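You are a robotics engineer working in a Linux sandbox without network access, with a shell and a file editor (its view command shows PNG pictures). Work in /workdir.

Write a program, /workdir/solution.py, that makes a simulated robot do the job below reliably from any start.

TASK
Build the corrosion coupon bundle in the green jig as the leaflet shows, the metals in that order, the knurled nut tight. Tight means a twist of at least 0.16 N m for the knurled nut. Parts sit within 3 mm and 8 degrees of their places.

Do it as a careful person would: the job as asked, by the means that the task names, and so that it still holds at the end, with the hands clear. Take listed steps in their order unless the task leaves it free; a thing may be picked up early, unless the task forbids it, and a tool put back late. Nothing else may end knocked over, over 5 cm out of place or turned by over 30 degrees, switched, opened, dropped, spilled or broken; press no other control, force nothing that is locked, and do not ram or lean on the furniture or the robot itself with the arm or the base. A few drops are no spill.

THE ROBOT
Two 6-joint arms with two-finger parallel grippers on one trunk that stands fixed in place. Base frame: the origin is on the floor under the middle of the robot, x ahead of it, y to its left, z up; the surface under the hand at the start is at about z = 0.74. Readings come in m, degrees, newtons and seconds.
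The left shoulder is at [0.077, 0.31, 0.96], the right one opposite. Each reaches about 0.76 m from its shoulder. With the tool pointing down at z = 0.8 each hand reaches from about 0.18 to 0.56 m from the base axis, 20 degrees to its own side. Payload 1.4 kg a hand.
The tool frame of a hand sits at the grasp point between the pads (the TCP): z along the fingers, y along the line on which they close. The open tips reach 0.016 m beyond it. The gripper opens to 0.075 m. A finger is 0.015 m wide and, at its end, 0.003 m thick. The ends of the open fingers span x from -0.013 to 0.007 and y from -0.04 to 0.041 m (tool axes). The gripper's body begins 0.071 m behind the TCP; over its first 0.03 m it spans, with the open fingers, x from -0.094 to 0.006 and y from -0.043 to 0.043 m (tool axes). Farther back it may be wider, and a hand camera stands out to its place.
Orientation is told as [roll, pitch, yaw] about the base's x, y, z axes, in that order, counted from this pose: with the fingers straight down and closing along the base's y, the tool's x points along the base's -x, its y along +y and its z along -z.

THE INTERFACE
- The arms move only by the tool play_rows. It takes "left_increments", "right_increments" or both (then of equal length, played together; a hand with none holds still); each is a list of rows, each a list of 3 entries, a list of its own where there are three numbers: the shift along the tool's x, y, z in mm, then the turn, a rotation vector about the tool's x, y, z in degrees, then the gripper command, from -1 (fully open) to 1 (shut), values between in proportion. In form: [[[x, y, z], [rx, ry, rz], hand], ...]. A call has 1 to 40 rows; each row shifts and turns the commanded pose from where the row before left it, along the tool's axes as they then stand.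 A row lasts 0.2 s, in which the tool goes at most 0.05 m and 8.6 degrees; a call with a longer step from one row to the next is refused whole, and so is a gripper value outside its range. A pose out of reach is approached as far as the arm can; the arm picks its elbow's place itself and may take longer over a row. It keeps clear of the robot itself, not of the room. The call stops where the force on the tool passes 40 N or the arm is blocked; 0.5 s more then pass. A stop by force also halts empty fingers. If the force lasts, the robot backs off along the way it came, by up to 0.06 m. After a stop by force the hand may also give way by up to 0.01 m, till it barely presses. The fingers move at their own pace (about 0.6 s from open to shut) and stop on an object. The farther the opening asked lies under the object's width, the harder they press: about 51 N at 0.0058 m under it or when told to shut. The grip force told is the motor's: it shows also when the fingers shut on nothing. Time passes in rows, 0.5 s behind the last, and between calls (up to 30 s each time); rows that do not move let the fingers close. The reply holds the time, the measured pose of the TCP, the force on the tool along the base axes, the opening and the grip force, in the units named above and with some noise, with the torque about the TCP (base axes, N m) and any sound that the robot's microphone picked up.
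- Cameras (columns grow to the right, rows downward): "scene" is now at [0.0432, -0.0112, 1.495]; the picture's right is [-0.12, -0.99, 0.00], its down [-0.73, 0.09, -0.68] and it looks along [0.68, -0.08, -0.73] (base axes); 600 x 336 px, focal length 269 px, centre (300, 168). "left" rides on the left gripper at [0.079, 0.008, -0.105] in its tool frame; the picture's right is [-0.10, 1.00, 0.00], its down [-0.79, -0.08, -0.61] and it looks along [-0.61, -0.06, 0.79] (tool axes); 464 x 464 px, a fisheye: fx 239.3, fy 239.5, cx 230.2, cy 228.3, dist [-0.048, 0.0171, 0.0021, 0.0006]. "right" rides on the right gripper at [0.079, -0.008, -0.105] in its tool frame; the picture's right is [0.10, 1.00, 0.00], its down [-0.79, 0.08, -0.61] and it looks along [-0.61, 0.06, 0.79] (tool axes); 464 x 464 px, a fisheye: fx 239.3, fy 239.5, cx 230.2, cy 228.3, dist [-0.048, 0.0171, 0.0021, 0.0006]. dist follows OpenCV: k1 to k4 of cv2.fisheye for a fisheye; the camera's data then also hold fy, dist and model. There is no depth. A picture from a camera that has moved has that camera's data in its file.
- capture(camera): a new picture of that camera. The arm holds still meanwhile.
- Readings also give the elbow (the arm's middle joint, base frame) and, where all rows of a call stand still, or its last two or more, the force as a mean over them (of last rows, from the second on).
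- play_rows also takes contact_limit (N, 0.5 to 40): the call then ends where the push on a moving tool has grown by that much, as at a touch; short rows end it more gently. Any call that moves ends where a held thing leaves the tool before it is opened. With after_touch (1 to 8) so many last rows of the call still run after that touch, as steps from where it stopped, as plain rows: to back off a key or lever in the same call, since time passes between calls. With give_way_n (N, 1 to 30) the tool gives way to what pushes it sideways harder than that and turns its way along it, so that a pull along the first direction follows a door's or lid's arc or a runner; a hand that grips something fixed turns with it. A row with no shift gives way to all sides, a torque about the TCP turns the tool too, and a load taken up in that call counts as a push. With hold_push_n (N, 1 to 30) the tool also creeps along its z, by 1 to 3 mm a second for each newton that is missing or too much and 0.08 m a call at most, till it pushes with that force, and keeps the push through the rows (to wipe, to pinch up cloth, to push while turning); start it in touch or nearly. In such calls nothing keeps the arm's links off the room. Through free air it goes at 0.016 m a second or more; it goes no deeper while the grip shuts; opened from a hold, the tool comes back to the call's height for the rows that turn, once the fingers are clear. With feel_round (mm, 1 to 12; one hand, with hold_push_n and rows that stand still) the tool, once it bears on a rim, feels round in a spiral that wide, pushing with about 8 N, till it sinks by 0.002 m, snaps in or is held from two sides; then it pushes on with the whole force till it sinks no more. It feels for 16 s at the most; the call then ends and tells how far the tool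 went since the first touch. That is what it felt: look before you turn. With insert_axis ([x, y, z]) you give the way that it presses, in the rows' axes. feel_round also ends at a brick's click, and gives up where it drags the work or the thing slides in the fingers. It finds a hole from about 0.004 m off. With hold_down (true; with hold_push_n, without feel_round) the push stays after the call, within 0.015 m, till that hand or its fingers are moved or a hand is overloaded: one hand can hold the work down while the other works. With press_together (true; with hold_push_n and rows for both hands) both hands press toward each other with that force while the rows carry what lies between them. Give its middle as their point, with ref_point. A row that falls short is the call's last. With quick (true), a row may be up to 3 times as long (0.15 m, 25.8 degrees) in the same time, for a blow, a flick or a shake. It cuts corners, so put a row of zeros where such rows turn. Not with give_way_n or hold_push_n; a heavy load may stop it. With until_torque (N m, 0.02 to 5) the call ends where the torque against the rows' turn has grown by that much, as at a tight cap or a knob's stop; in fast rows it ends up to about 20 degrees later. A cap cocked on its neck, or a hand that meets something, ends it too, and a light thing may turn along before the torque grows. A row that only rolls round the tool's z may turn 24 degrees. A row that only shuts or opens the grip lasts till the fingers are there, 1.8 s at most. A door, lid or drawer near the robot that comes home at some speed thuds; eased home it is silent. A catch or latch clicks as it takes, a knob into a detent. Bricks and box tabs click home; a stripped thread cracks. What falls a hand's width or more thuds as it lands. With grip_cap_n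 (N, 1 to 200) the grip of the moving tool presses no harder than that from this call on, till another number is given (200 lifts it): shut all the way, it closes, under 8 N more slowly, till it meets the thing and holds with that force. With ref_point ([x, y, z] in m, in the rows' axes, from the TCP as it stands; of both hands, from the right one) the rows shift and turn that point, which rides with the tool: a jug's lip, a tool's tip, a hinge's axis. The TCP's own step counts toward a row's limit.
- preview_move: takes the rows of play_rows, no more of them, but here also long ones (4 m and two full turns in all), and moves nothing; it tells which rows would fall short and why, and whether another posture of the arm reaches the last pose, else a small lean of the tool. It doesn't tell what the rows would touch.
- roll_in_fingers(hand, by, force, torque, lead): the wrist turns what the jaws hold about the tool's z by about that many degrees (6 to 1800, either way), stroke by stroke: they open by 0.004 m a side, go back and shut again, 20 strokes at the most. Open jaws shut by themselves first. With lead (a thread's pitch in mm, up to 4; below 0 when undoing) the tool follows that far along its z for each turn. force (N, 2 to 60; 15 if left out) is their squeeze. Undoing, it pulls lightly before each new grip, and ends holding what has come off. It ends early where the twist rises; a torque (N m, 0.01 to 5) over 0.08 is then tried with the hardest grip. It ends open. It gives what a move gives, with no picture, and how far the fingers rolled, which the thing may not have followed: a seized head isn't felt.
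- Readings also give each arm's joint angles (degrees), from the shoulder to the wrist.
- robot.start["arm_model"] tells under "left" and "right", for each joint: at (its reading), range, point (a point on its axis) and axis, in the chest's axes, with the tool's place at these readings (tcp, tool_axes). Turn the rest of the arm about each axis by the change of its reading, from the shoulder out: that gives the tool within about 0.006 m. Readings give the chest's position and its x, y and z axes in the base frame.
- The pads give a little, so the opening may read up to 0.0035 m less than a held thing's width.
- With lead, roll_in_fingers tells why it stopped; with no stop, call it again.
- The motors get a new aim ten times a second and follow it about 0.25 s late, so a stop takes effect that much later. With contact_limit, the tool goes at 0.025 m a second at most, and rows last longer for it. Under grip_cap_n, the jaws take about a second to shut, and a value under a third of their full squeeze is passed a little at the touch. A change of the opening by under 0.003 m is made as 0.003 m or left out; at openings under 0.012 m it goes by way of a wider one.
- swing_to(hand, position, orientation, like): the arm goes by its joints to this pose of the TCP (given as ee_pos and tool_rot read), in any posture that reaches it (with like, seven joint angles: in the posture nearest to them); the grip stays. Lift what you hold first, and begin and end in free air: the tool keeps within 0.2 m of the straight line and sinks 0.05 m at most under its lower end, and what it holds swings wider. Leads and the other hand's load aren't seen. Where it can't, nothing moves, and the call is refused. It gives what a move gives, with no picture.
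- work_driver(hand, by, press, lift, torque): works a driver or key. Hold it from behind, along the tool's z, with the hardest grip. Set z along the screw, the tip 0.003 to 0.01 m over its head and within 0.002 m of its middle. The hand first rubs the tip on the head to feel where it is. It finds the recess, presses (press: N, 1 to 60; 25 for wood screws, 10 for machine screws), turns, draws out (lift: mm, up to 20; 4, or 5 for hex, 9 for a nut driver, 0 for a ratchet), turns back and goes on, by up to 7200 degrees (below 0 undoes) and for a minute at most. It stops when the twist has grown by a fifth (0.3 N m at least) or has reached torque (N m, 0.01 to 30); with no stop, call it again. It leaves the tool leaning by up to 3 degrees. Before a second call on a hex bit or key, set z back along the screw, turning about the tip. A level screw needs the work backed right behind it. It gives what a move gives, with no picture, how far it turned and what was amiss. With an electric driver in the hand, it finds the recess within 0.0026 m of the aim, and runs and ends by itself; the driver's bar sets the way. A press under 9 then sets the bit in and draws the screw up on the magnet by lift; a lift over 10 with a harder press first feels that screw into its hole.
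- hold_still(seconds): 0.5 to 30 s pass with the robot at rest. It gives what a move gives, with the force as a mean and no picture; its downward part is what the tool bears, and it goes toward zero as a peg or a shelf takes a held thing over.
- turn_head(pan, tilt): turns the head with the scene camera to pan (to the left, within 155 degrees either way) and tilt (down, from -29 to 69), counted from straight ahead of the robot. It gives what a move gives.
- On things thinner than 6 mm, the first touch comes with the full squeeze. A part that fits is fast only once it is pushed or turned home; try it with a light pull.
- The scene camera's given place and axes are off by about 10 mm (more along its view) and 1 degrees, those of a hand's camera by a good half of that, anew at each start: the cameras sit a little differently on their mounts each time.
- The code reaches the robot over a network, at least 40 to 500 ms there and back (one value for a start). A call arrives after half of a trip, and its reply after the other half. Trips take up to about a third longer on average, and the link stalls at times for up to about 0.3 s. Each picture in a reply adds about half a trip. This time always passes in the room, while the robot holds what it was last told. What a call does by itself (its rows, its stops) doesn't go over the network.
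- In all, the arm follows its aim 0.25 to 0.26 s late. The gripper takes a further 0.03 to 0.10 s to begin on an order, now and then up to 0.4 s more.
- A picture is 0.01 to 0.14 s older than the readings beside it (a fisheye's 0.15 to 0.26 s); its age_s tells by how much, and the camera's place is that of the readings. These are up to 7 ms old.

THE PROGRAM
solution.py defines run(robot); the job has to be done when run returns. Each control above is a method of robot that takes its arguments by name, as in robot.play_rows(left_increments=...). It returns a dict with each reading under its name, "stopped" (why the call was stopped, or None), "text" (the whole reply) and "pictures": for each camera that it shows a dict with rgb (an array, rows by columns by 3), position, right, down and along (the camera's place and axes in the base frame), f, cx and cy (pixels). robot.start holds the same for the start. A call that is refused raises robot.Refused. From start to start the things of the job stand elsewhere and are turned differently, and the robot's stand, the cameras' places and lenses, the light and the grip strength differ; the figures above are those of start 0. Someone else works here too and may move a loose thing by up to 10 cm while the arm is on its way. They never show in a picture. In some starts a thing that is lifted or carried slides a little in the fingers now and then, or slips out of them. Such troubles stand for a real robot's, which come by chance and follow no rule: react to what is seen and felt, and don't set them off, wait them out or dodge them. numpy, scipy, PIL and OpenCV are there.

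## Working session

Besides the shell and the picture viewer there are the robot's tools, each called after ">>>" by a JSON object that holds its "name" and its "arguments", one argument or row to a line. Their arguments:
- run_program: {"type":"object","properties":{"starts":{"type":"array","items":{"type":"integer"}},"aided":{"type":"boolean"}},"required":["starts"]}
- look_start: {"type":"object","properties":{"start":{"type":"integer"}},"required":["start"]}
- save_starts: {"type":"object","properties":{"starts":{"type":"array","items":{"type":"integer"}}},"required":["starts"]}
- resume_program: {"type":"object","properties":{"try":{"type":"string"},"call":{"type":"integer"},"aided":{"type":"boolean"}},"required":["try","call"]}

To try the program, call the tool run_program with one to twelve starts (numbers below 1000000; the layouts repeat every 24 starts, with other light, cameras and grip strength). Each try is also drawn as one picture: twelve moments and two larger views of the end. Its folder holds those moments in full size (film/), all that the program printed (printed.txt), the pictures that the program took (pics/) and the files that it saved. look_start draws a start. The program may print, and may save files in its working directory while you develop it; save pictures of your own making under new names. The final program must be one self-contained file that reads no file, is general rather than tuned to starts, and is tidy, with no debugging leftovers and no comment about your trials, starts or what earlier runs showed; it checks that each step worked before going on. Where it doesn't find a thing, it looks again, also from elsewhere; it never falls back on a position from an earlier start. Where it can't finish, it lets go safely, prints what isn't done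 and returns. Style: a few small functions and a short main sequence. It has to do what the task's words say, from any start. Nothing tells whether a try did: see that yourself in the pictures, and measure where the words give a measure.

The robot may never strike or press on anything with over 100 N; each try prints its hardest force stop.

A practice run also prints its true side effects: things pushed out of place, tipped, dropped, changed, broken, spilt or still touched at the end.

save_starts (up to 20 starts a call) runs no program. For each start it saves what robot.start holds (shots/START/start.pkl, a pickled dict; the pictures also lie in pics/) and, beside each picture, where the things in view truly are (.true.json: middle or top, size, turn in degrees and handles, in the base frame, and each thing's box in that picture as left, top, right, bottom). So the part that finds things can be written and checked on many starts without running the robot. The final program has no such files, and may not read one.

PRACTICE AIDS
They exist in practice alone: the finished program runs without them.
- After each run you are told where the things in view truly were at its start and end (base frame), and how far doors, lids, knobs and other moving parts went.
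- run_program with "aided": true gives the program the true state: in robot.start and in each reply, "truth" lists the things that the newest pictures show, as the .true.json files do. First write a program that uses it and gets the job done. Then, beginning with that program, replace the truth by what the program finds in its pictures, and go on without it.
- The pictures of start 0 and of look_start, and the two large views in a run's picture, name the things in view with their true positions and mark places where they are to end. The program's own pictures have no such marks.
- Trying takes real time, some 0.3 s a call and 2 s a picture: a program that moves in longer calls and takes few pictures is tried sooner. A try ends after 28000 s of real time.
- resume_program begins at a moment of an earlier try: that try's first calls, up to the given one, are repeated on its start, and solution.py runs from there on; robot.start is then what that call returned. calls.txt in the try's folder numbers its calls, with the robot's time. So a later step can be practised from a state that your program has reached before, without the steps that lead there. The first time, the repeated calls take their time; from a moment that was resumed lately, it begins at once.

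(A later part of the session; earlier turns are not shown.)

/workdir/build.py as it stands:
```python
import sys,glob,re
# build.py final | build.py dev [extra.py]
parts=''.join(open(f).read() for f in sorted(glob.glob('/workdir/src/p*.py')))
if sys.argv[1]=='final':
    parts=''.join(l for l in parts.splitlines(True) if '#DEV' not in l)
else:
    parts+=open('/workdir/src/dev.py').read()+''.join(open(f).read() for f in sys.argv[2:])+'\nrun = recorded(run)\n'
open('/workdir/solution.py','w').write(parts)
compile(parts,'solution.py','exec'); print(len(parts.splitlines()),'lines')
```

```bash
cd /workdir && cp -r src src_v11 && python build.py final && cat > ev2.py <<'E'
import sys,re
d='/workdir/runs/%03d_start%s'%(int(sys.argv[1]),sys.argv[2]); a,b=map(int,sys.argv[3].split(':'))
out=[]
for l in open(d+'/notes.txt'):
    w=l.split()
    if len(w)<2 or not w[0].startswith('[') or not a<=int(w[0][1:-1])<=b: continue
    l=re.sub(r'\s+',' ',l.strip()).replace('lean/yaw/end ','').replace('true-est ','te ').replace('[ ','[').replace(' ]',']').replace('spacer','sp').replace('knurled ','').replace(' coupon','').replace('axis','ax').replace('right','r').replace('left','l')
    if w[1] not in('SEATED','SEARCH','GONE','STILL'): l=re.sub(r'(\d)\.\d*(?=[ \]])',r'\1',l)
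    if w[1] in ('FAILED','TROUBLE','INJECT','LOST','FOUND','PUSH','DRAW','FERRY','PLAN','GONE','now','CRAMPED','stock','SEATED')+tuple(sys.argv[4:]) or w[1]=='BROKEN' and 'as much as was asked' not in l: out.append(l[:100 if w[1] in('BROKEN','SEARCH') else 30 if w[1] in('GONE','SEATED') and len(w)<5 else 72])
    elif w[1]=='gripped' and not 5<float(w[2])<55: out.append(w[0]+' miss')
print('\n'.join(out))
E
for s in 189 191 192; do echo == $s; grep "FAILED\|INJECT\|LOST\|passed its limit" runs/042_start$s/notes.txt | cut -c1-120 | head -22; done
```

```text
1812 lines
== 189
[57] INJECT tie rod [  1.3 -31.8 201.1]
[281] INJECT lead coupon [  2.3 100.1 151.3]
[403] INJECT brass coupon [ 34.  266.4 152.7]
[545] INJECT spacer [ 53.2 -35.6 144.1]
[688] INJECT knurled nut [ 23.1 -31.9 145.6]
[852] FAILED knurled nut Trouble('there is no way to put the knurled nut down')
== 191
[57] INJECT tie rod [  1.2 -31.7 199. ]
[206] LOST tie rod 0.0 [-90.1 128.7 133.1]
[408] INJECT spacer [  -2.5 -122.6  152.5]
[822] LOST spacer 0.0 [-146.2  183.    36.5]
[1366] INJECT copper coupon [ -6.9 227.8 145.2]
[1639] INJECT spacer [-125.3  150.7  149.4]
[3832] FAILED spacer Trouble('the spacer could not be brought to the jig')
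[4624] BROKEN OFF stopped in row 3 (left hand): the force on the tool passed its limit at 48 N (the readings are from af
[4625] BROKEN OFF stopped in row 3 (left hand): the force on the tool passed its limit at 50 N (the readings are from af
[4625] FAILED spacer Trouble('the left arm was stopped on its way')
[6318] INJECT spacer [-29.7 154.1 157.3]
[6475] INJECT spacer [-76.5 112.1 146.6]
[7697] BROKEN OFF stopped in row 3 (right hand): the force on the tool passed its limit at 45 N (the readings are from a
[7698] LOST spacer 0.0 [  5.1 164.1 101.1]
[8983] FAILED spacer Trouble('the spacer could not be brought to the jig')
[8994] INJECT aluminium coupon [-63.3 234.2 149.8]
[11838] FAILED spacer Trouble('the spacer could not be brought to the jig')
[11851] INJECT end plate [  10.5 -246.1  145.2]
[12107] FAILED end plate Trouble('no end plate was found where the fingers can take it')
[12123] INJECT knurled nut [  17.3 -164.2  147.3]
[12168] FAILED knurled nut Trouble('there is no way to put the knurled nut down')
== 192
[57] INJECT tie rod [  8.1 -94.9 203.3]
[160] INJECT end plate [   6.7 -122.   152.5]
[373] INJECT brass coupon [ 16.1  83.9 151.4]
[495] INJECT iron coupon [-174.4   52.   125.3]
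[641] INJECT spacer [-91.9  59.2 161.3]
[805] FAILED spacer Trouble('no spacer was found where the fingers can take it')
```

```bash
cd /workdir; ls; wc -l src/*.py solution.py; ls -d runs/* 2>/dev/null | tail -5
```

```text
__pycache__
ba.pkl
ba.py
build.py
c1.py
calls.py
cam.py
cont.py
corner.py
cov.pkl
cov.py
cov0.pkl
d1.py
d2.py
d3.py
d4.py
dc.py
de.py
de2.py
de3.py
drops.py
dropset.pkl
dropset.py
dv.py
dv2.py
dv3.py
e1.py
e2.py
e3.py
e4.py
e5.py
e6.py
ecommon.py
ed.py
ev.py
ev2.py
evs.py
ex.py
far.py
feel_t.py
final_v1.py
fing.py
fing2.py
firstcp.pkl
fl0.py
fl1.pkl
fl1.py
fp.py
gaps.npy
hd
inject.py
kin.py
lag.pkl
lagdata.py
leaf.py
lean_t.py
lib.py
mk.py
mkfresh.py
mkholds.py
mkres.py
mont.py
n1.py
n2.py
n3.py
n4.py
ncommon.py
nonut.py
once.py
p1.py
p2.py
pics
prof.py
pv.pkl
pv.py
pv1.py
pv2.py
pv3.py
pv4.py
pv5.py
pv6.py
pvF.pkl
pv_real.pkl
pw.py
q1.py
q2.py
reach.py
rp.py
runs
seat.py
seats.pkl
shots
show.py
solution.py
src
src_v1
src_v10
src_v11
src_v2
src_v3
src_v4
src_v5
src_v6
src_v7
src_v8
src_v9
st.py
st1.py
st2.py
start0
sv.py
t1.py
t10.py
t11.py
t12.py
t2.py
t3.py
t4.py
t5.py
t6.py
t7.py
t8.pkl
t8.py
t9.py
tab.py
tab2.py
th.py
th2.py
th3.py
tp.py
tr.py
ts.py
ts2.py
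und.py
v
zoom.py
   111 src/dev.py
   300 src/p1_geometry.py
   139 src/p2_kit.py
   341 src/p3_arm.py
   243 src/p4_parts.py
   104 src/p4b_search.py
   540 src/p5_task.py
   188 src/p6_nut.py
  1812 solution.py
  3778 total
runs/042_start192
runs/042_start193
runs/042_start194
runs/042_start195
runs/042_start196
```

```bash
cd /workdir; cat src/p5_task.py
```

```text
# ---------------------------------------------------------------- finding things

ORDER = ["copper coupon", "lead coupon", "brass coupon", "iron coupon", "aluminium coupon"]
LOOKOUTS = [(0.43, 0.11, 0.17, -15, 0), (0.53, 0.02, 0.17, -45, 33), (0.55, 0.10, 0.17, -15, 27), (0.50, 0.26, 0.16, -30, 15),
            (0.57, 0.36, 0.17, 5, 25), (0.43, 0.42, 0.17, 10, 0), (0.33, 0.22, 0.16, -10, 0)]
FAR_LOOKOUTS = [(0.63, 0.22, 0.16, 0, 42), (0.60, 0.48, 0.16, 25, 40), (0.36, 0.56, 0.16, 45, 10)]


def find_kit(robot, arms, kit):
    """Find the jig and racks with the head camera and make theirs the frame of both arms."""
    picture = robot.start["pictures"]["scene"]
    for pan in (0, -25, 25, None):
        view = View(picture)
        view.T[2, 3] -= TABLE_Z
        found = kit_in_scene(view, kit)
        if found is not None:
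            for arm in arms:
                arm.chain.frame = inv(found) @ arm.chain.frame
            return
        if pan is not None:
            robot.turn_head(pan=pan, tilt=55)
            picture = robot.capture(camera="scene")["pictures"]["scene"]
    raise Trouble("the jig was not found")


def get_ready(arm):
    """Calibrate the hand's camera, then learn roughly how far the arm is off from a place that shows the jig well."""
    for reach in (0.26, 0.3, 0.22):
        arm.move(arm.over_table(reach, 0.32, 0.13, 20, 0), 0.13)
        if arm.calibrate():
            break
    else:
        raise Trouble(f"the {arm.side} camera does not show the fingers")
    for lookout in 2 * LOOKOUTS[:3]:
        arm.move(arm.over_table(*lookout))
        arm.look()
        if arm.errors.samples:
            return
    raise Trouble(f"the {arm.side} camera does not show the jig")


def use(arm, arms):
    """Send the other arm home, out of this one's way."""
    for other in arms:
        if other is not arm:
            other.go_home()
    return arm


def enlist(kit, part, views):
    part.colour = part.shade([views[k] for k in nearest(views, part.middle())], part.P)
    kit.loose.append(part)


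def take_stock(views, kit):
    """Add the spacers and the nut that are not yet known to the loose parts."""
    for ring in (Nut, Spacer):
        needed = ring.count - sum(isinstance(part, ring) for part in kit.built)
        for part in new_rings(views, kit, ring, 0.6)[:needed]:
            note("stock", part.name, part.P[:3, 3] / MM, round(part.share, 2))  #DEV
            enlist(kit, part, views)


def survey(arms, lookouts):
    """Look the table over from these places with either hand."""
    views = []
    for arm, lookout in product(arms, lookouts):
        arm.opening = WIDE
        use(arm, arms).move(arm.over_table(*lookout))
        views.append(arm.look())
    arms[-1].go_home()
    return views


def name_coupons(coupons):
    """Tell the metals apart: the three grey ones by their brightness, the two others by their hue."""
    red, green, blue = np.transpose([coupon.colour for coupon in coupons])
    grey, warm = np.split(np.argsort(red - blue), [3])
    hue = np.arctan2(*(tint[warm] - np.median(tint[grey]) for tint in (red - green, green - blue)))
    note("colours", (red - blue) * 100, hue / DEG, green * 100)  #DEV
    for metal, k in zip(("iron", "lead", "aluminium", "brass", "copper"), [*grey[green[grey].argsort()], *warm[hue.argsort()]]):
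        coupons[k].name = metal + " coupon"


def find_again(arm, kit, part, wide=False):
    """Look at a part from close by and bring its pose up to date; wide looks farther round it."""
    view, guesses = arm.look(), [part.P]
    kit.mask(view, part)
    spread = (0.7, 0.7, 0.7, 3, 3, 3) if not part.stands else (2, 2, 1.5, 1, 1, 1) if isinstance(part, Ring) else (1.5, 1.5, 0.3, 3, 3, 40)
    if (wide or isinstance(part, Ring)) and part.stands and not part.racked():
        around_it = (8, 8, 0, 0, 0, {Rod: 250, Plate: 80}.get(type(part), 0)) if wide else (2, 2, 2.5, 0, 0, 0)
        guesses += [best_near([view], [edge_maps(view, blur)], part, part.P, around_it, tries=3000)[1] for blur in (1, 1.5, 2.5)]
    fits = [part.fit([view], guess, spread) for guess in guesses if guess is part.P or not kit.explains(part, guess)]
    P, share = max(fits, key=lambda fit: fit[1] - 15 * np.linalg.norm((fit[0] - part.P)[:3, 3]))
    if share < 0.35 and not part.misses(part.P):
        note("GONE", part.name, part.P[:3, 3] / MM, share)  #DEV
        raise Mislaid(f"the {part.name} has gone")
    if share > 0.4 and not (isinstance(part, Rod) and part.racked()):
        part.P = P


def seat_of(part, kit):
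    return {Rod: POCKET_FLOOR, Nut: THREAD_START}.get(type(part), JIG_TOP + sum(below.height for below in kit.built[1:]))


def search(arms, kit, lost, least=0.11):
    """Look for a lost part, which may have fallen into its seat, and for neighbours that it has knocked away."""
    views, near = survey(arms, LOOKOUTS), lost.lost_at
    close = [part for part in kit.loose if np.linalg.norm((part.middle() - near)[:2]) < 0.1]
    note("NEIGHBOURS", [(part.name, round(fit_in_place(views, part)[1], 2)) for part in close])  #DEV
    missing = [lost] + [part for part in close if fit_in_place(views, part)[1] < 0.35]
    while missing:
        _, P, part = max(((*whereabouts(views, kit, part, near, least if part is lost else 0.11), part) for part in missing),
                         key=lambda found: found[0])
        missing.remove(part)
        if P is not None:
            lay_down(kit, part, P)
            part.astray = True
            note("FOUND", part.name, part.middle() / MM, "axis", np.round(part.P[:3, 2] * 100), truth_of(None, part.P))  #DEV
            if part is lost:
                seated = part.P[2, 2] > 0.99 and np.linalg.norm(part.P[:3, 3] - UP * seat_of(part, kit)) < 3.5 * MM
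                kit.lost.remove(part)
                (kit.built if seated else kit.loose).append(part)


def look_further(arms, kit, wanted):
    """Look the whole table over; if that shows nothing new, search once more for what is lost."""
    known = len(kit.loose)
    take_stock(survey(arms, LOOKOUTS + FAR_LOOKOUTS), kit)
    lost = [part for part in kit.lost if wanted in (part, type(part))]
    if lost and len(kit.loose) == known:
        search(arms, kit, lost[-1], 0.06)


# ---------------------------------------------------------------- planning a grasp

TIP = np.array([6.5, 0, 14.6]) * MM
PAD = np.array([(x, 0, z) for z in np.arange(0, 14.7, 0.4) for x in np.arange(-16, 6.6, 0.5)
                if z < min(13.45 + 0.175 * x, 18 + 1.1 * x)]) * MM
FINGER_ROOM = 5 * MM
STEEPEST = 33 * DEG

# The tool takes the part at T, closing on span; lands: with its tips on what the part rests on.
# It then holds it over the jig with the heading yaw or, if that is None, lays it on the free table.
# With a pull the fingers, open by span, only come down at T and shift the part that far.
Plan = namedtuple("Plan", "cost arm part T span lands yaw pull", defaults=[None] * 7)


def cheapest(*plans):
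    return min((Plan(np.inf), *plans), key=lambda plan: plan.cost)


def grasp(part, place, yaw, lean):
    """The tool's pose for holding a part that stands at this place."""
    R = tool_axes(yaw, lean)
    tips = max(part.tips, -place[2]) if part.tips else 0
    behind = part.behind - (0 if tips else lean / (10 * DEG) * MM)
    return pose(R, place + UP * tips - heading(yaw) * behind - R @ TIP)


def pinch(R, point, depth):
    """The pose with axes R at which the pads cover a point and reach that deep below it."""
    pad = PAD @ R.T
    return pose(R, point - pad[np.abs(pad[:, 2] - pad[:, 2].min() - depth) < 0.7 * MM].mean(0))


def mouth(part):
    """Where a part's origin is as it begins to enter the pocket or to go over the rod."""
    return UP * (JIG_TOP if isinstance(part, Rod) else ROD_TOP)


def crowding(kit, part, T, span):
    """The cost of the opened hand at T being near to anything but this part; infinite if it touches."""
    points = apply(T, hand_points(span + 2 * FINGER_ROOM))
    behind = points[np.linalg.norm(points - T[:3, 3], axis=1) > 0.05]
    free = min(kit.clearance(points, [part]), behind[:, 2].min())
    return np.inf if free < 0 else 5 * max(0, 6 - free / MM)


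def blindness(arm, kit, part, T):
    return 0 if kit.in_sight(part, apply(shifted(T, UP * 0.012), arm.mount[:3, 3])) else 100


def best_heading(arm, kit, part, place, yaws, lean, over=0.0):
    """Of these headings the one that suits the arm best, with its cost; the cost is infinite if none does."""
    best = (np.inf, None)
    for off, yaw in sorted((abs(wrap(yaw - arm.bearing(place))), wrap(yaw)) for yaw in yaws):
        cost, T = 0.08 * off / DEG, grasp(part, place, yaw, lean)
        if cost < best[0] and off < 115 * DEG:
            cost += crowding(kit, part, T, part.span) + (0 if over else blindness(arm, kit, part, T))
            if cost < best[0] and arm.reaches(shifted(T, UP * over)):
                best = (cost, yaw)
    return best


def plan_to_jig(arms, kit, part):
    """The best way for one arm to take a standing part and hold it over the jig."""
    best, place = Plan(np.inf), part.P[:3, 3]
    yaws = yaw_of(part.P) + np.array([0, np.pi]) if isinstance(part, Plate) else np.arange(-180, 180, 15) * DEG
    for lean, arm in product(np.arange(6 * DEG, STEEPEST + 0.01, 3 * DEG), arms):
        if lean / DEG > best.cost or not part.stands:
            break
        cost, yaw = best_heading(arm, kit, part, place, yaws, lean)
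        if cost < np.inf:
            ends = {Plate: [0], Rod: yaw - yaw_of(part.P) + np.arange(6) * np.pi / 3}.get(type(part), yaws)
            more, end = best_heading(arm, kit, part, mouth(part) + UP * 0.003, ends, lean, 0.015)
            lands = place[2] < 8 * MM and not isinstance(part, Rod)
            best = cheapest(best, Plan(lean / DEG + cost + more, arm, part, grasp(part, place, yaw, lean), part.span, lands, end))
    return best


def free_middle(arm, kit):
    """A free place of the table that both arms reach."""
    grid = [apply(arm.chain.frame, [x, y, TABLE_Z]) * [1, 1, 0] for x in (0.36, 0.33, 0.39) for y in np.arange(-0.12, 0.13, 0.03)]
    return max(grid, key=lambda p: min(kit.clearance(p + [[0, 0, 0.005], [-0.06, 0, 0.03]]), 0.06) - 0.1 * np.linalg.norm(p - grid[4]))


def landing(arm, kit, part, grip, span, place):
    """How to set a part, held by grip, upright at a place or else on its side: a cost and the tool's pose.

    A plate's length, and the axis of a part on its side, are to lie across the robot's way.
    """
    endwise = abs(grip[1, 2]) > 0.7
    for tilt, slack in ((0, part.steady), (-np.pi / 2, 15 * DEG), (np.pi / 2, 15 * DEG))[2 * endwise:]:
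        wanted = wrap(np.arctan2(-grip[0, 2], -grip[2, 2]) + tilt, np.pi if part.two_sided else 2 * np.pi) * (not endwise)
        leans = [np.clip(wanted, -most, most) for most in np.array([66, 54, 42, 30, 18]) * DEG]
        yaws = [-90, 90] if tilt and not endwise or isinstance(part, Plate) and span < part.span else [0]
        if not tilt and not isinstance(part, Plate):
            yaws = arm.bearing(place) / DEG + np.array([0, -30, 30, -60, 60, -90, 90, -135, 135])
        for lean, yaw in product((lean for lean in dict.fromkeys(leans) if abs(lean - wanted) < slack), yaws):
            T = pose(tool_axes(yaw * DEG, lean))
            hull = apply(T @ grip, part.hull())
            T[:3, 3] = place - [*hull[:, :2].mean(0), min(hull[:, 2].min(), apply(T, PAD)[:, 2].min())]
            if arm.reaches(T) and arm.reaches(shifted(T, UP * 0.03)) and crowding(kit, part, T, span) < 20:
                return (0.5 * abs(lean - wanted) + 1.5 * max(0, abs(lean) - 51 * DEG)) / DEG + 120 * bool(tilt), T
    return np.inf, None


def plan_to_middle(arms, kit, part):
    """The best way to take up a part, however it lies, and to set it right where both arms reach it."""
    ways = []
    for (point, closing, span, cost), arm, lean in product(part.pinches(), arms, np.arange(-42, 52, 3) * DEG):
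        point, closing = apply(part.P, point), part.P[:3, :3] @ closing
        yaw, slope = np.arctan2(-closing[0], closing[1]), np.arcsin(closing[2])
        off = abs(wrap(yaw - arm.bearing(point)))
        if abs(slope) < 27 * DEG and off < (115 if lean > 0 else 150) * DEG:
            cost += (abs(lean - 6 * DEG) + 1.5 * abs(slope) + 0.08 * off) / DEG
            ways.append((cost, arm, turn(heading(yaw) * slope) @ tool_axes(yaw, lean), point, span))
    best, middle = Plan(np.inf), free_middle(arms[0], kit)
    for cost, arm, R, point, span in sorted(ways, key=lambda way: way[0]):
        if cost > best.cost:
            break
        T = pinch(R, point, 4 * MM)
        below = kit.drop(apply(T, np.vstack([hand_points(span + 2 * spare) for spare in (0, FINGER_ROOM)])), [part])
        if below < -3.6 * MM:
            continue
        lands = below < 5 * MM
        T = pinch(R, point, 4 * MM + below * lands)
        cost += crowding(kit, part, shifted(T, UP * 0.004 * lands), span) + blindness(arm, kit, part, T) + 8 * max(0, -below / MM - 2.5)
        if cost < best.cost and arm.reaches(T):
            cost += landing(arm, kit, part, inv(T) @ part.P, span, middle)[0]
            best = cheapest(best, Plan(cost, arm, part, T, span, lands))
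    return best


def plan_to_draw(arms, kit, part):
    """The best way to draw a part nearer over the table, under the lower finger of the open hand rolled on its side."""
    best, middle, hull = Plan(np.inf), part.middle(), apply(part.P, part.hull())
    if hull[:, 2].min() > 8 * MM:
        return best
    for way, lean, off, side, arm in product((50, 30), range(54, 71, 4), range(-30, 31, 10), (-1, 1), arms):
        yaw, cost = arm.bearing(middle) + off * DEG, lean + 0.3 * abs(off) - way
        R, pull = tool_axes(yaw, lean * DEG, side * np.pi / 2), -heading(yaw) * way * MM
        rim = [*middle[:2], hull[:, 2].max()] + heading(yaw) * (((hull - middle) @ heading(yaw)).max() + 3 * MM)
        T = pose(R, rim - R @ [MM, side * (WIDE / 2 + 2.7 * MM), TIP[2]])
        if cost < best.cost and kit.clearance(np.vstack(np.linspace(hull, hull + pull, 6)[2:]), [part]) > 0.01 and arm.reaches(T, 0.7 * MARGIN):
            cost += max(crowding(kit, part, shifted(T, s * pull), WIDE - 2 * FINGER_ROOM) for s in (0, 0.5, 1))
            best = cheapest(best, Plan(cost + blindness(arm, kit, part, T), arm, part, T, WIDE, pull=pull))
    return best


def plan_to_push(arms, kit, part):
    """The best way to push a part out of a corner, with a side or the straight edge of the shut fingers."""
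    ways, middle, hull, fingers = [], part.middle(), apply(part.P, part.hull()), hand_points(0)
    if kit.room(middle, [part]) > part.span / 2 + 0.02:
        return Plan(np.inf)
    for angle, way in product(np.arange(0, 360, 15) * DEG, (20, 40, 60)):
        pull = heading(angle) * way * MM
        if kit.clearance(np.vstack(np.linspace(hull, hull + pull, 9)[1:]), [part]) > -2 * MM:
            cost = (way + pull[0] / MM) / 4 + 60 * part.misses(shifted(part.P, pull))
            cost -= 4 * min(kit.room(middle + pull, [part]) - part.span / 2, 0.023) / MM
            for side, skew, lean, arm in product((-90, 90, 180), (0, -15, 15), range(-18, 55, 9), arms):
                yaw = angle + (side + skew) * DEG
                off = abs(wrap(yaw - arm.bearing(middle))) / DEG
                ways += [(cost + abs(lean - 9) / 2 + 2 * abs(skew) + 0.08 * off, arm, tool_axes(yaw, lean * DEG), pull)] * int(off < 115)
    best = Plan(np.inf)
    for cost, arm, R, pull in sorted(ways, key=lambda way: way[0]):
        if cost > best.cost:
            break
        tips, along = fingers @ R.T, unit(pull)
        tips = tips[tips[:, 2] < tips[:, 2].min() + part.height]
        behind = ((tips - tips.mean(0)) @ along).max() - ((hull - middle) @ along).min() + 3 * MM
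        T = pose(R, middle - tips.mean(0) - along * behind)
        T[2, 3] -= kit.drop(apply(T, fingers), [part])
        if tips[:, 2].min() + T[2, 3] > middle[2] + MM:
            continue
        path = [shifted(T, s * pull) for s in np.linspace(0, 1, 7)]
        if all(kit.drop(apply(A, fingers), [part]) > -0.5 * MM for A in path):
            cost += max(crowding(kit, part, shifted(A, UP * 0.005), -2 * FINGER_ROOM) for A in path) + blindness(arm, kit, part, T)
            if cost < best.cost and arm.reaches(T) and arm.reaches(path[-1]):
                best = Plan(cost, arm, part, T, 0, pull=pull)
    return best


def best_plan(arms, kit, wanted):
    """A wanted part that has gone astray comes first; one that is hard to grip is shifted; last, strays that may cover it go."""
    parts = [part for part in kit.loose if wanted in (part, type(part))]
    strays = [part for part in kit.loose if part.astray]
    planners = plan_to_jig, plan_to_middle, plan_to_push, plan_to_draw
    choices = [([part for part in parts if part.misses(part.P) % 3 == 2], plan_to_push),
               *product(([part for part in strays if part in parts], parts), planners),
               ([part for part in strays if part not in parts], plan_to_middle)]
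    plans = (cheapest(*(planner(arms, kit, part) for part in group)) for group, planner in choices)
    return next((plan for plan in plans if plan.cost < np.inf), None)


# ---------------------------------------------------------------- handling

SLIDES = (3, 6, 9)
LIGHT_SQUEEZE, FULL_SQUEEZE = 15, 200


def come_over(kit, plan, height):
    """Bring the hand to rest that high over its planned place on the part; returns that place in the part's frame."""
    arm, part = plan.arm, plan.part
    hold = inv(part.P) @ plan.T
    arm.move(shifted(plan.T, UP * 0.05))
    find_again(arm, kit, part, wide=True)
    for _ in range(4):
        arm.settle(shifted(part.P @ hold, UP * height))
        find_again(arm, kit, part)
        note("hover", gap(arm.T, shifted(part.P @ hold, UP * height)) / MM)  #DEV
        if np.linalg.norm((arm.T - part.P @ hold)[:2, 3]) < 2 * MM:
            break
    hand = apply(shifted(part.P @ hold, UP * 0.005), hand_points(arm.opening))
    if kit.clearance(hand, [part]) < -1.5 * MM or not arm.clears_body(part.P @ hold):
        note("CRAMPED", part.name, kit.clearance(hand, [part]) / MM)  #DEV
        raise Cramped(f"there is no room by the {part.name}")
    return hold


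def shift_part(kit, plan):
    arm, part = plan.arm, plan.part
    arm.opening = plan.span
    come_over(kit, plan, 0.01 if plan.span else 0.016)
    arm.touch_down(0.026, arm.push)
    note("bears", gap(arm.T, plan.T) / MM, arm.push)  #DEV
    arm.shift(plan.pull, contact_limit=20)
    note("drawn", gap(arm.T, plan.T) / MM, arm.push)  #DEV
    arm.shift(UP * 0.03, rest=2)
    part.missed_at += (part.middle(),)
    part.P = shifted(part.P, plan.pull)
    lay_down(kit, part, shifted(part.P, -UP * max(0, kit.drop(apply(part.P, part.hull()), [part]))))
    find_again(arm, kit, part, wide=True)
    note("now", part.P[:3, 3] / MM, truth_of(arm, part.P))  #DEV


def pick_up(kit, plan):
    arm, part = plan.arm, plan.part
    rises = apply(part.P, part.hull())[:, 2].max() - apply(plan.T, PAD)[:, 2].min()
    wide = arm.opening = plan.span + 2 * FINGER_ROOM + 0.014 * (isinstance(part, Rod) and part.stands)
    hold = come_over(kit, plan, min(rises, 0.013) + 0.003)
    free_push = arm.push
    arm.shift((part.P @ hold - arm.T)[:3, 3] + UP * 0.002 * plan.lands, 0.003)
    landed = plan.lands and arm.touch_down(0.014, free_push)
    if not plan.lands and (arm.T - part.P @ hold)[2, 3] > 1.2 * MM:
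        arm.shift((part.P @ hold - arm.T)[:3, 3], 0.003)
    for squeeze in (FULL_SQUEEZE,) if part.racked() else (LIGHT_SQUEEZE, FULL_SQUEEZE):
        arm.set_opening(0, grip_cap_n=squeeze)
        note("gripped", round(arm.width / MM, 1), arm.push, apply(arm.T, TIP) / MM, part.P[:3, 3] / MM, squeeze, arm.reply[arm.side + "_grasp_force"])  #DEV
        if not arm.grips(plan.span + 1.5 * MM * (squeeze == LIGHT_SQUEEZE)):
            arm.set_opening(wide, grip_cap_n=FULL_SQUEEZE)
            raise Mislaid(f"the fingers missed the {part.name}")
    view = arm.look()
    P = shifted(part.P, UP * ((arm.T - part.P @ hold)[2, 3] - 0.9 * MM if landed else 0.4 * MM))
    if part.stands:
        P = upright(P[:3, 3], yaw_of(arm.T @ pose(tool_axes(0, 0)) if isinstance(part, Ring) else P))
    arm.held, arm.grip, arm.span = part, inv(arm.T) @ P, plan.span
    arm.grip[1, 3] -= part.middle(arm.grip)[1]
    if plan.yaw is not None:
        check_hold(arm, view, play=0.1 if isinstance(part, Rod) and part.racked() else 1)
    kit.loose.remove(part)
    kit.pegs = [peg for peg in kit.pegs if np.linalg.norm(peg - part.P[:3, 3]) > 0.01]
    arm.shift(UP * 0.025)


def check_hold(arm, view, slides=(), play=1.0):
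    """Measure how the held part lies in the fingers, where it may have slid down by these millimetres; as Part.fit."""
    part, P = arm.held, arm.T @ arm.grip
    across, tilt = (1.5, 10) if isinstance(part, Rod) else (0.1, 3)
    fits = [part.fit([view], P, np.array([1.5, across, 0.1, tilt, tilt, 20]) * play)]
    fits += [part.fit([view], shifted(P, -UP * slide * MM), (0.4, across / 3, 1.5, tilt, tilt, 20)) for slide in slides]
    P, share = max(fits, key=lambda fit: fit[1] + 0.08 * (fit is fits[0]))
    arm.grip = inv(arm.T) @ P
    note("hold", round(share, 2), arm.grip[:3, 3] / MM, truth_of(arm, P), "" if P is fits[0][0] else "SLID")  #DEV
    return P, share


def put_down(arm, kit):
    """Set the held part on the free table."""
    part = arm.held
    T = landing(arm, kit, part, arm.grip, arm.span, free_middle(arm, kit))[1]
    if T is None:
        raise Trouble(f"there is no way to put the {part.name} down")
    arm.move(shifted(T, UP * 0.035), CRUISE + 0.06 * isinstance(part, Rod))
    arm.look()
    arm.settle(shifted(T, UP * 0.012))
    arm.touch_down(0.03, arm.push)
    note("put down", gap(arm.T, T) / MM, arm.push, np.round((arm.T @ arm.grip)[:3, 2] * 100))  #DEV
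    P, arm.held = arm.T @ arm.grip, None
    lay_down(kit, part, upright(part.middle(P) * [1, 1, 0], yaw_of(P)) if abs(P[2, 2]) > 0.5 else P)
    part.astray, part.missed_at = not part.stands, ()
    kit.loose.append(part)
    arm.set_opening(min(arm.span + 0.024, WIDE))
    arm.shift(UP * 0.03)


def enter(arm, yaw):
    """Bring the held part some way into the pocket or onto the rod, varying the aim where it is blocked; False if all fails."""
    part, aim = arm.held, mouth(arm.held)
    turned = yaw + yaw_of(arm.T @ arm.grip) - yaw_of(arm.T @ pose(tool_axes(0, 0)))
    if not isinstance(part, Ring):
        turned -= wrap(turned, np.pi / 3 if isinstance(part, Rod) else np.pi)

    def hand_for(place):
        return upright(place, turned + twist) @ inv(arm.grip)

    for attempt in range(15):
        if attempt % 3 == 0:
            vary = (0, 1, -1, 2, -2)[attempt // 3]
            twist = vary * 10 * DEG * isinstance(part, Rod)
            arm.move(hand_for(mouth(part) + UP * 0.022), 0 if attempt else CRUISE + max(0, part.tips - 0.02))
            view = arm.look()
            if check_hold(arm, view, SLIDES)[1] < 0.5 and isinstance(part, Nut):
                return False
            if not isinstance(part, Rod):
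                P, share = RodTip(aim).fit([view], upright(mouth(part)), (1.5, 1.5, 0.1, 10, 10, 1), (4, 2, 2))
                aim = (P[:3, 3] if share > 0.68 else mouth(part)) + heading(yaw) * vary * 1.4 * MM
        for rise in (0.0045 if attempt % 3 else 0.007, 0.0045, 0.0055):
            arm.settle(hand_for(aim + UP * rise))
            P = check_hold(arm, arm.look(), SLIDES)[0]
            note("over", (P[:3, 3] - aim) / MM, turn_of(P[:3, :3] @ turn(-UP * (turned + twist))) / MM)  #DEV
            if np.linalg.norm(P[:2, 3] - aim[:2]) < 1.2 * MM and P[2, 3] < aim[2] + 6.5 * MM:
                break
        free_push = arm.push
        arm.shift(aim - UP * 0.002 - P[:3, 3], 0.002)
        for _ in range(6):
            off = (arm.T @ arm.grip)[:3, 3] - aim
            if off[2] < -5.5 * MM or np.hypot(*off[:2]) > 3.2 * MM or arm.touch_down(0.002, free_push):
                break
        off = (arm.T @ arm.grip)[:3, 3] - aim
        note("entered", attempt, off / MM, arm.push)  #DEV
        if np.hypot(*off[:2]) < 4 * MM:
            if off[2] < -3.5 * MM:
                return True
            view = arm.look()
            P = arm.T @ arm.grip
            arm.grip = inv(arm.T) @ shifted(P, UP * 0.6 * (aim[2] - 0.6 * MM - P[2, 3]))
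            check_hold(arm, view)
        note("BLOCKED", ((arm.T @ arm.grip)[:3, 3] - aim) / MM)  #DEV
    return False


def build_in(arm, kit):
    """Lower the part that has entered to its place in the bundle, let go and see that it is there: a plate hides its spacer."""
    part, seat = arm.held, seat_of(arm.held, kit)
    P, arm.held = arm.T @ arm.grip, None
    down, fingers = P[2, 3] - seat - 2 * MM, apply(arm.T, hand_points(part.span + 6 * MM))
    down = min([drop for drop in np.arange(0, down, 0.002) if kit.clearance(fingers - UP * drop, kit.built[:1]) < 2 * MM] + [down])
    if down > MM:
        arm.shift(-UP * down, 0.004, contact_limit=8)
    note("lowered", (arm.T @ arm.grip)[:3, 3] / MM, round((P[2, 3] - down - (arm.T @ arm.grip)[2, 3]) / MM, 1), round(seat / MM), arm.push)  #DEV
    arm.set_opening(part.span + 6 * MM)
    arm.shift(UP * (ROD_TOP + 0.014 - apply(arm.T, TIP)[2]), 0.012, rest=2)
    view, least = arm.look(), 0.33 if isinstance(part, Plate) else 0.5
    if isinstance(part, Plate) and isinstance(kit.built[-1], Spacer):
        least = max(least, kit.built[-1].fit([view], kit.built[-1].P, (1, 1, 0.3, 5, 5, 1))[1] - 0.08)
    part.P, share = part.fit([view], upright(UP * seat, yaw_of(P)), (1, 1, 0.3, 5, 5, 50))
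    note("SEATED", part.name, round(share, 2), truth_of(arm, part.P), round(least, 2))  #DEV
    if share < least:
        raise Mislaid(f"the {part.name} is not in its seat")
    kit.built.append(part)


def recover(arms, kit, arm, part):
    """Let go, back away and look for a part that was missed or lost."""
    if arm.held or not part.astray or part.lost_at is None:
        part.lost_at = part.middle(arm.T @ arm.grip if arm.held else None)
    arm.held, part.missed_at = None, part.missed_at + (part.middle(),)
    arm.set_opening(max(arm.opening, arm.width, part.span + 2 * FINGER_ROOM))
    arm.shift(UP * max(0.01, 0.13 - arm.T[2, 3]), 0.02, rest=2)
    kit.loose = [other for other in kit.loose if other is not part]
    kit.lost.append(part)
    search(arms, kit, part)


def carry_out(arms, kit, plan):
    note(("DRAW" if plan.span else "PUSH") if plan.pull is not None else "FERRY" if plan.yaw is None else "PLAN", plan.part.name, plan.part.P[:3, 3] / MM, plan.arm.side, round(plan.cost), "lean/yaw/end", np.degrees([np.arccos(-plan.T[2, 2]), np.arctan2(plan.T[1, 2], plan.T[0, 2]), plan.yaw or 0]), round((plan.span or 0) / MM), plan.lands)  #DEV
    arm = use(plan.arm, arms)
    try:
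        if plan.pull is not None:
            return shift_part(kit, plan)
        pick_up(kit, plan)
        if plan.yaw is not None and enter(arm, plan.yaw):
            build_in(arm, kit)
        else:
            put_down(arm, kit)
    except Cramped:
        arm.shift(UP * 0.03)
    except Mislaid:
        recover(arms, kit, arm, plan.part)


def fit_part(arms, kit, wanted):
    """Build in the wanted part, or of the wanted kind the one that is easiest to bring to the jig."""
    built, looks = len(kit.built), 0
    for _ in range(24):
        plan = best_plan(arms, kit, wanted)
        if plan is not None:
            carry_out(arms, kit, plan)
        elif looks < 2:
            look_further(arms, kit, wanted)
            looks += 1
        else:
            raise Trouble(f"no {wanted.name} was found where the fingers can take it")
        if len(kit.built) > built:
            return
    raise Trouble(f"the {wanted.name} could not be brought to the jig")
```

```bash
cd /workdir; ls -ld --time-style=full-iso solution.py final_v1.py src_v10 src_v11 | cut -c24-
for n in 037 038 039 040 041 042; do echo "run $n: $(ls -d runs/${n}_* 2>/dev/null | sed 's/.*start//' | tr '\n' ' ')"; find runs/${n}_* -maxdepth 1 -type f -printf '%TY-%Tm-%Td %TH:%TM\n' 2>/dev/null | sort | sed -n '1p;$p'; done
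ls runs/042_start190 | grep -v '^cp_' | head -20; cmp solution.py final_v1.py | head -1
```

```text
t 82651 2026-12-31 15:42:23.330585752 +0000 final_v1.py
t 86716 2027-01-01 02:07:45.776873620 +0000 solution.py
t  4096 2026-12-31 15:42:23.335546502 +0000 src_v10
t  4096 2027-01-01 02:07:45.720003533 +0000 src_v11
run 037: 188 
1970-01-01 00:00
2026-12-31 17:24
run 038: 0 184 188 
1970-01-01 00:00
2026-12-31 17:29
run 039: 0 
1970-01-01 00:00
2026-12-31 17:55
run 040: 188 
1970-01-01 00:00
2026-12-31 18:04
run 041: 1 13 16 20 3 8 
1970-01-01 00:00
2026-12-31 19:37
run 042: 189 190 191 192 193 194 195 196 
1970-01-01 00:00
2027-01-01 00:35
calls.txt
film
film.png
first_views.pkl
log.pkl
notes.txt
pics
printed.txt
solution.py
solution.py final_v1.py differ: byte 384, line 7
```

```bash
cd /workdir; for d in runs/03[6-9]_* runs/04[0-2]_*; do n=$(wc -l < $d/printed.txt 2>/dev/null); echo "$d [$n lines, $(wc -l < $d/calls.txt) calls]: $(tail -n 1 $d/printed.txt | cut -c1-150)"; done
```

```text
runs/037_start188 [16 lines, 454 calls]: calls 67 real s 105 cpu 18
runs/038_start0 [6 lines, 702 calls]: calls 1 real s 152 cpu 12
runs/038_start184 [6 lines, 702 calls]: calls 1 real s 99 cpu 12
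runs/038_start188 [6 lines, 702 calls]: calls 1 real s 87 cpu 12
runs/039_start0 [6 lines, 8 calls]: calls 9 real s 8 cpu 1
runs/040_start188 [9 lines, 554 calls]: calls 167 real s 182 cpu 19
runs/041_start1 [1 lines, 2494 calls]: calls 2495 real s 2897 cpu 613
runs/041_start13 [1 lines, 1740 calls]: calls 1741 real s 2531 cpu 523
runs/041_start16 [1 lines, 1142 calls]: calls 1143 real s 2879 cpu 619
runs/041_start20 [1 lines, 1913 calls]: calls 1914 real s 2715 cpu 514
runs/041_start3 [1 lines, 1203 calls]: calls 1204 real s 2114 cpu 380
runs/041_start8 [1 lines, 565 calls]: calls 566 real s 1320 cpu 228
runs/042_start189 [2 lines, 857 calls]: calls 858 real s 2962 cpu 671
runs/042_start190 [2 lines, 1180 calls]: calls 1181 real s 3601 cpu 828
runs/042_start191 [2 lines, 12173 calls]: calls 12174 real s 17308 cpu 4559
runs/042_start192 [2 lines, 856 calls]: calls 857 real s 3477 cpu 775
runs/042_start193 [2 lines, 979 calls]: calls 980 real s 3433 cpu 737
runs/042_start194 [2 lines, 876 calls]: calls 877 real s 2616 cpu 425
runs/042_start195 [2 lines, 1675 calls]: calls 1676 real s 4536 cpu 1157
runs/042_start196 [2 lines, 1466 calls]: calls 1467 real s 3582 cpu 628
```

```bash
cd /workdir; for d in runs/*; do if [ -f $d/solution.py ] && cmp -s $d/solution.py final_v1.py; then echo "$d calls=$(wc -l < $d/calls.txt) files=$(ls $d | tr '\n' ' ')"; sed 's/^/    /' $d/printed.txt | cut -c1-200 | tail -4; grep -ciE 'thud' $d/calls.txt | sed 's/^/    thud lines: /'; grep -iE 'force|stopp' $d/calls.txt | cut -c1-160 | head -2 | sed 's/^/    /'; fi; done; echo; ls -d runs/03[0-6]_* | tr '\n' ' '; echo; grep -n 'open(' runs/042_start190/solution.py | cut -c1-140; cat runs/042_start191/printed.txt | cut -c1-200
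```

```text
runs/035_start177 calls=690 files=calls.txt film film.png pics printed.txt solution.py 
    The bundle is built and the nut is tight.
    thud lines: 0
runs/035_start178 calls=608 files=calls.txt film film.png pics printed.txt solution.py 
    The bundle is built and the nut is tight.
    thud lines: 0
runs/035_start179 calls=700 files=calls.txt film film.png pics printed.txt solution.py 
    The bundle is built and the nut is tight.
    thud lines: 0
runs/035_start180 calls=648 files=calls.txt film film.png pics printed.txt solution.py 
    The bundle is built and the nut is tight.
    thud lines: 0
runs/035_start181 calls=718 files=calls.txt film film.png pics printed.txt solution.py 
    The bundle is built and the nut is tight.
    thud lines: 0
runs/035_start182 calls=678 files=calls.txt film film.png pics printed.txt solution.py 
    The bundle is built and the nut is tight.
    thud lines: 0
runs/035_start183 calls=631 files=calls.txt film film.png pics printed.txt solution.py 
    The bundle is built and the nut is tight.
    thud lines: 0
runs/035_start184 calls=478 files=calls.txt film film.png pics printed.txt solution.py 
    Not done: no spacer was found where the fingers can take it. Built in so far: tie rod, end plate, spacer, copper coupon, spacer, lead coupon, spacer, brass coupon, spacer, iron coupon, spacer, alu
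    thud lines: 0
runs/035_start185 calls=634 files=calls.txt film film.png pics printed.txt solution.py 
    The bundle is built and the nut is tight.
    thud lines: 0
runs/035_start186 calls=771 files=calls.txt film film.png pics printed.txt solution.py 
    The bundle is built and the nut is tight.
    thud lines: 0
runs/035_start187 calls=631 files=calls.txt film film.png pics printed.txt solution.py 
    The bundle is built and the nut is tight.
    thud lines: 0
runs/035_start188 calls=1144 files=calls.txt film film.png pics printed.txt solution.py 
    Not done: the spacer could not be brought to the jig. Built in so far: tie rod, end plate, spacer, copper coupon, spacer, lead coupon, spacer, brass coupon, spacer, iron coupon, spacer, aluminium 
    thud lines: 0

runs/030_start100 runs/030_start101 runs/030_start102 runs/030_start103 runs/030_start107 runs/030_start109 runs/030_start112 runs/030_start114 runs/030_start117 runs/030_start118 runs/030_start96 runs/030_start98 runs/031_start102 runs/031_start118 runs/031_start121 runs/031_start123 runs/031_start124 runs/031_start130 runs/031_start131 runs/031_start137 runs/031_start138 runs/031_start139 runs/031_start143 runs/031_start96 runs/032_start123 runs/032_start143 runs/032_start146 runs/032_start147 runs/032_start148 runs/032_start152 runs/032_start153 runs/032_start156 runs/032_start157 runs/032_start158 runs/032_start159 runs/032_start160 runs/033_start144 runs/033_start145 runs/033_start149 runs/033_start150 runs/033_start151 runs/033_start154 runs/033_start155 runs/033_start160 runs/033_start161 runs/033_start162 runs/033_start164 runs/033_start165 runs/034_start149 runs/034_start166 runs/034_start167 runs/034_start168 runs/034_start169 runs/034_start170 runs/034_start171 runs/034_start172 runs/034_start173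 runs/034_start174 runs/034_start175 runs/034_start176 runs/035_start177 runs/035_start178 runs/035_start179 runs/035_start180 runs/035_start181 runs/035_start182 runs/035_start183 runs/035_start184 runs/035_start185 runs/035_start186 runs/035_start187 runs/035_start188 
1909:    pickle.dump((LOG, KEPT), open("log.pkl", "wb"))
1910:    open("notes.txt", "w").write("\n".join(NOTES) + "\n")
1941:    pickle.dump((root, seen), open(f"cp_{len(LOG) - 1}.pkl", "wb"))
1943:        pickle.dump([dict(v.__dict__, rgb=v.rgb.astype(np.uint8)) for v in state[1].first_views], open("first_views.pkl", "wb"))
1945:    open("notes.txt", "w").write("\n".join(NOTES) + "\n")
1949:    root, seen = pickle.load(open(path, "rb"))
1962:            for d in pickle.load(open("first_views.pkl", "rb")) if os.path.exists("first_views.pkl") else []:
Not done: dev stop. Built in so far: tie rod, end plate, spacer, copper coupon, lead coupon, brass coupon, spacer, iron coupon, aluminium coupon.
calls 12174 real s 17308 cpu 4559
```

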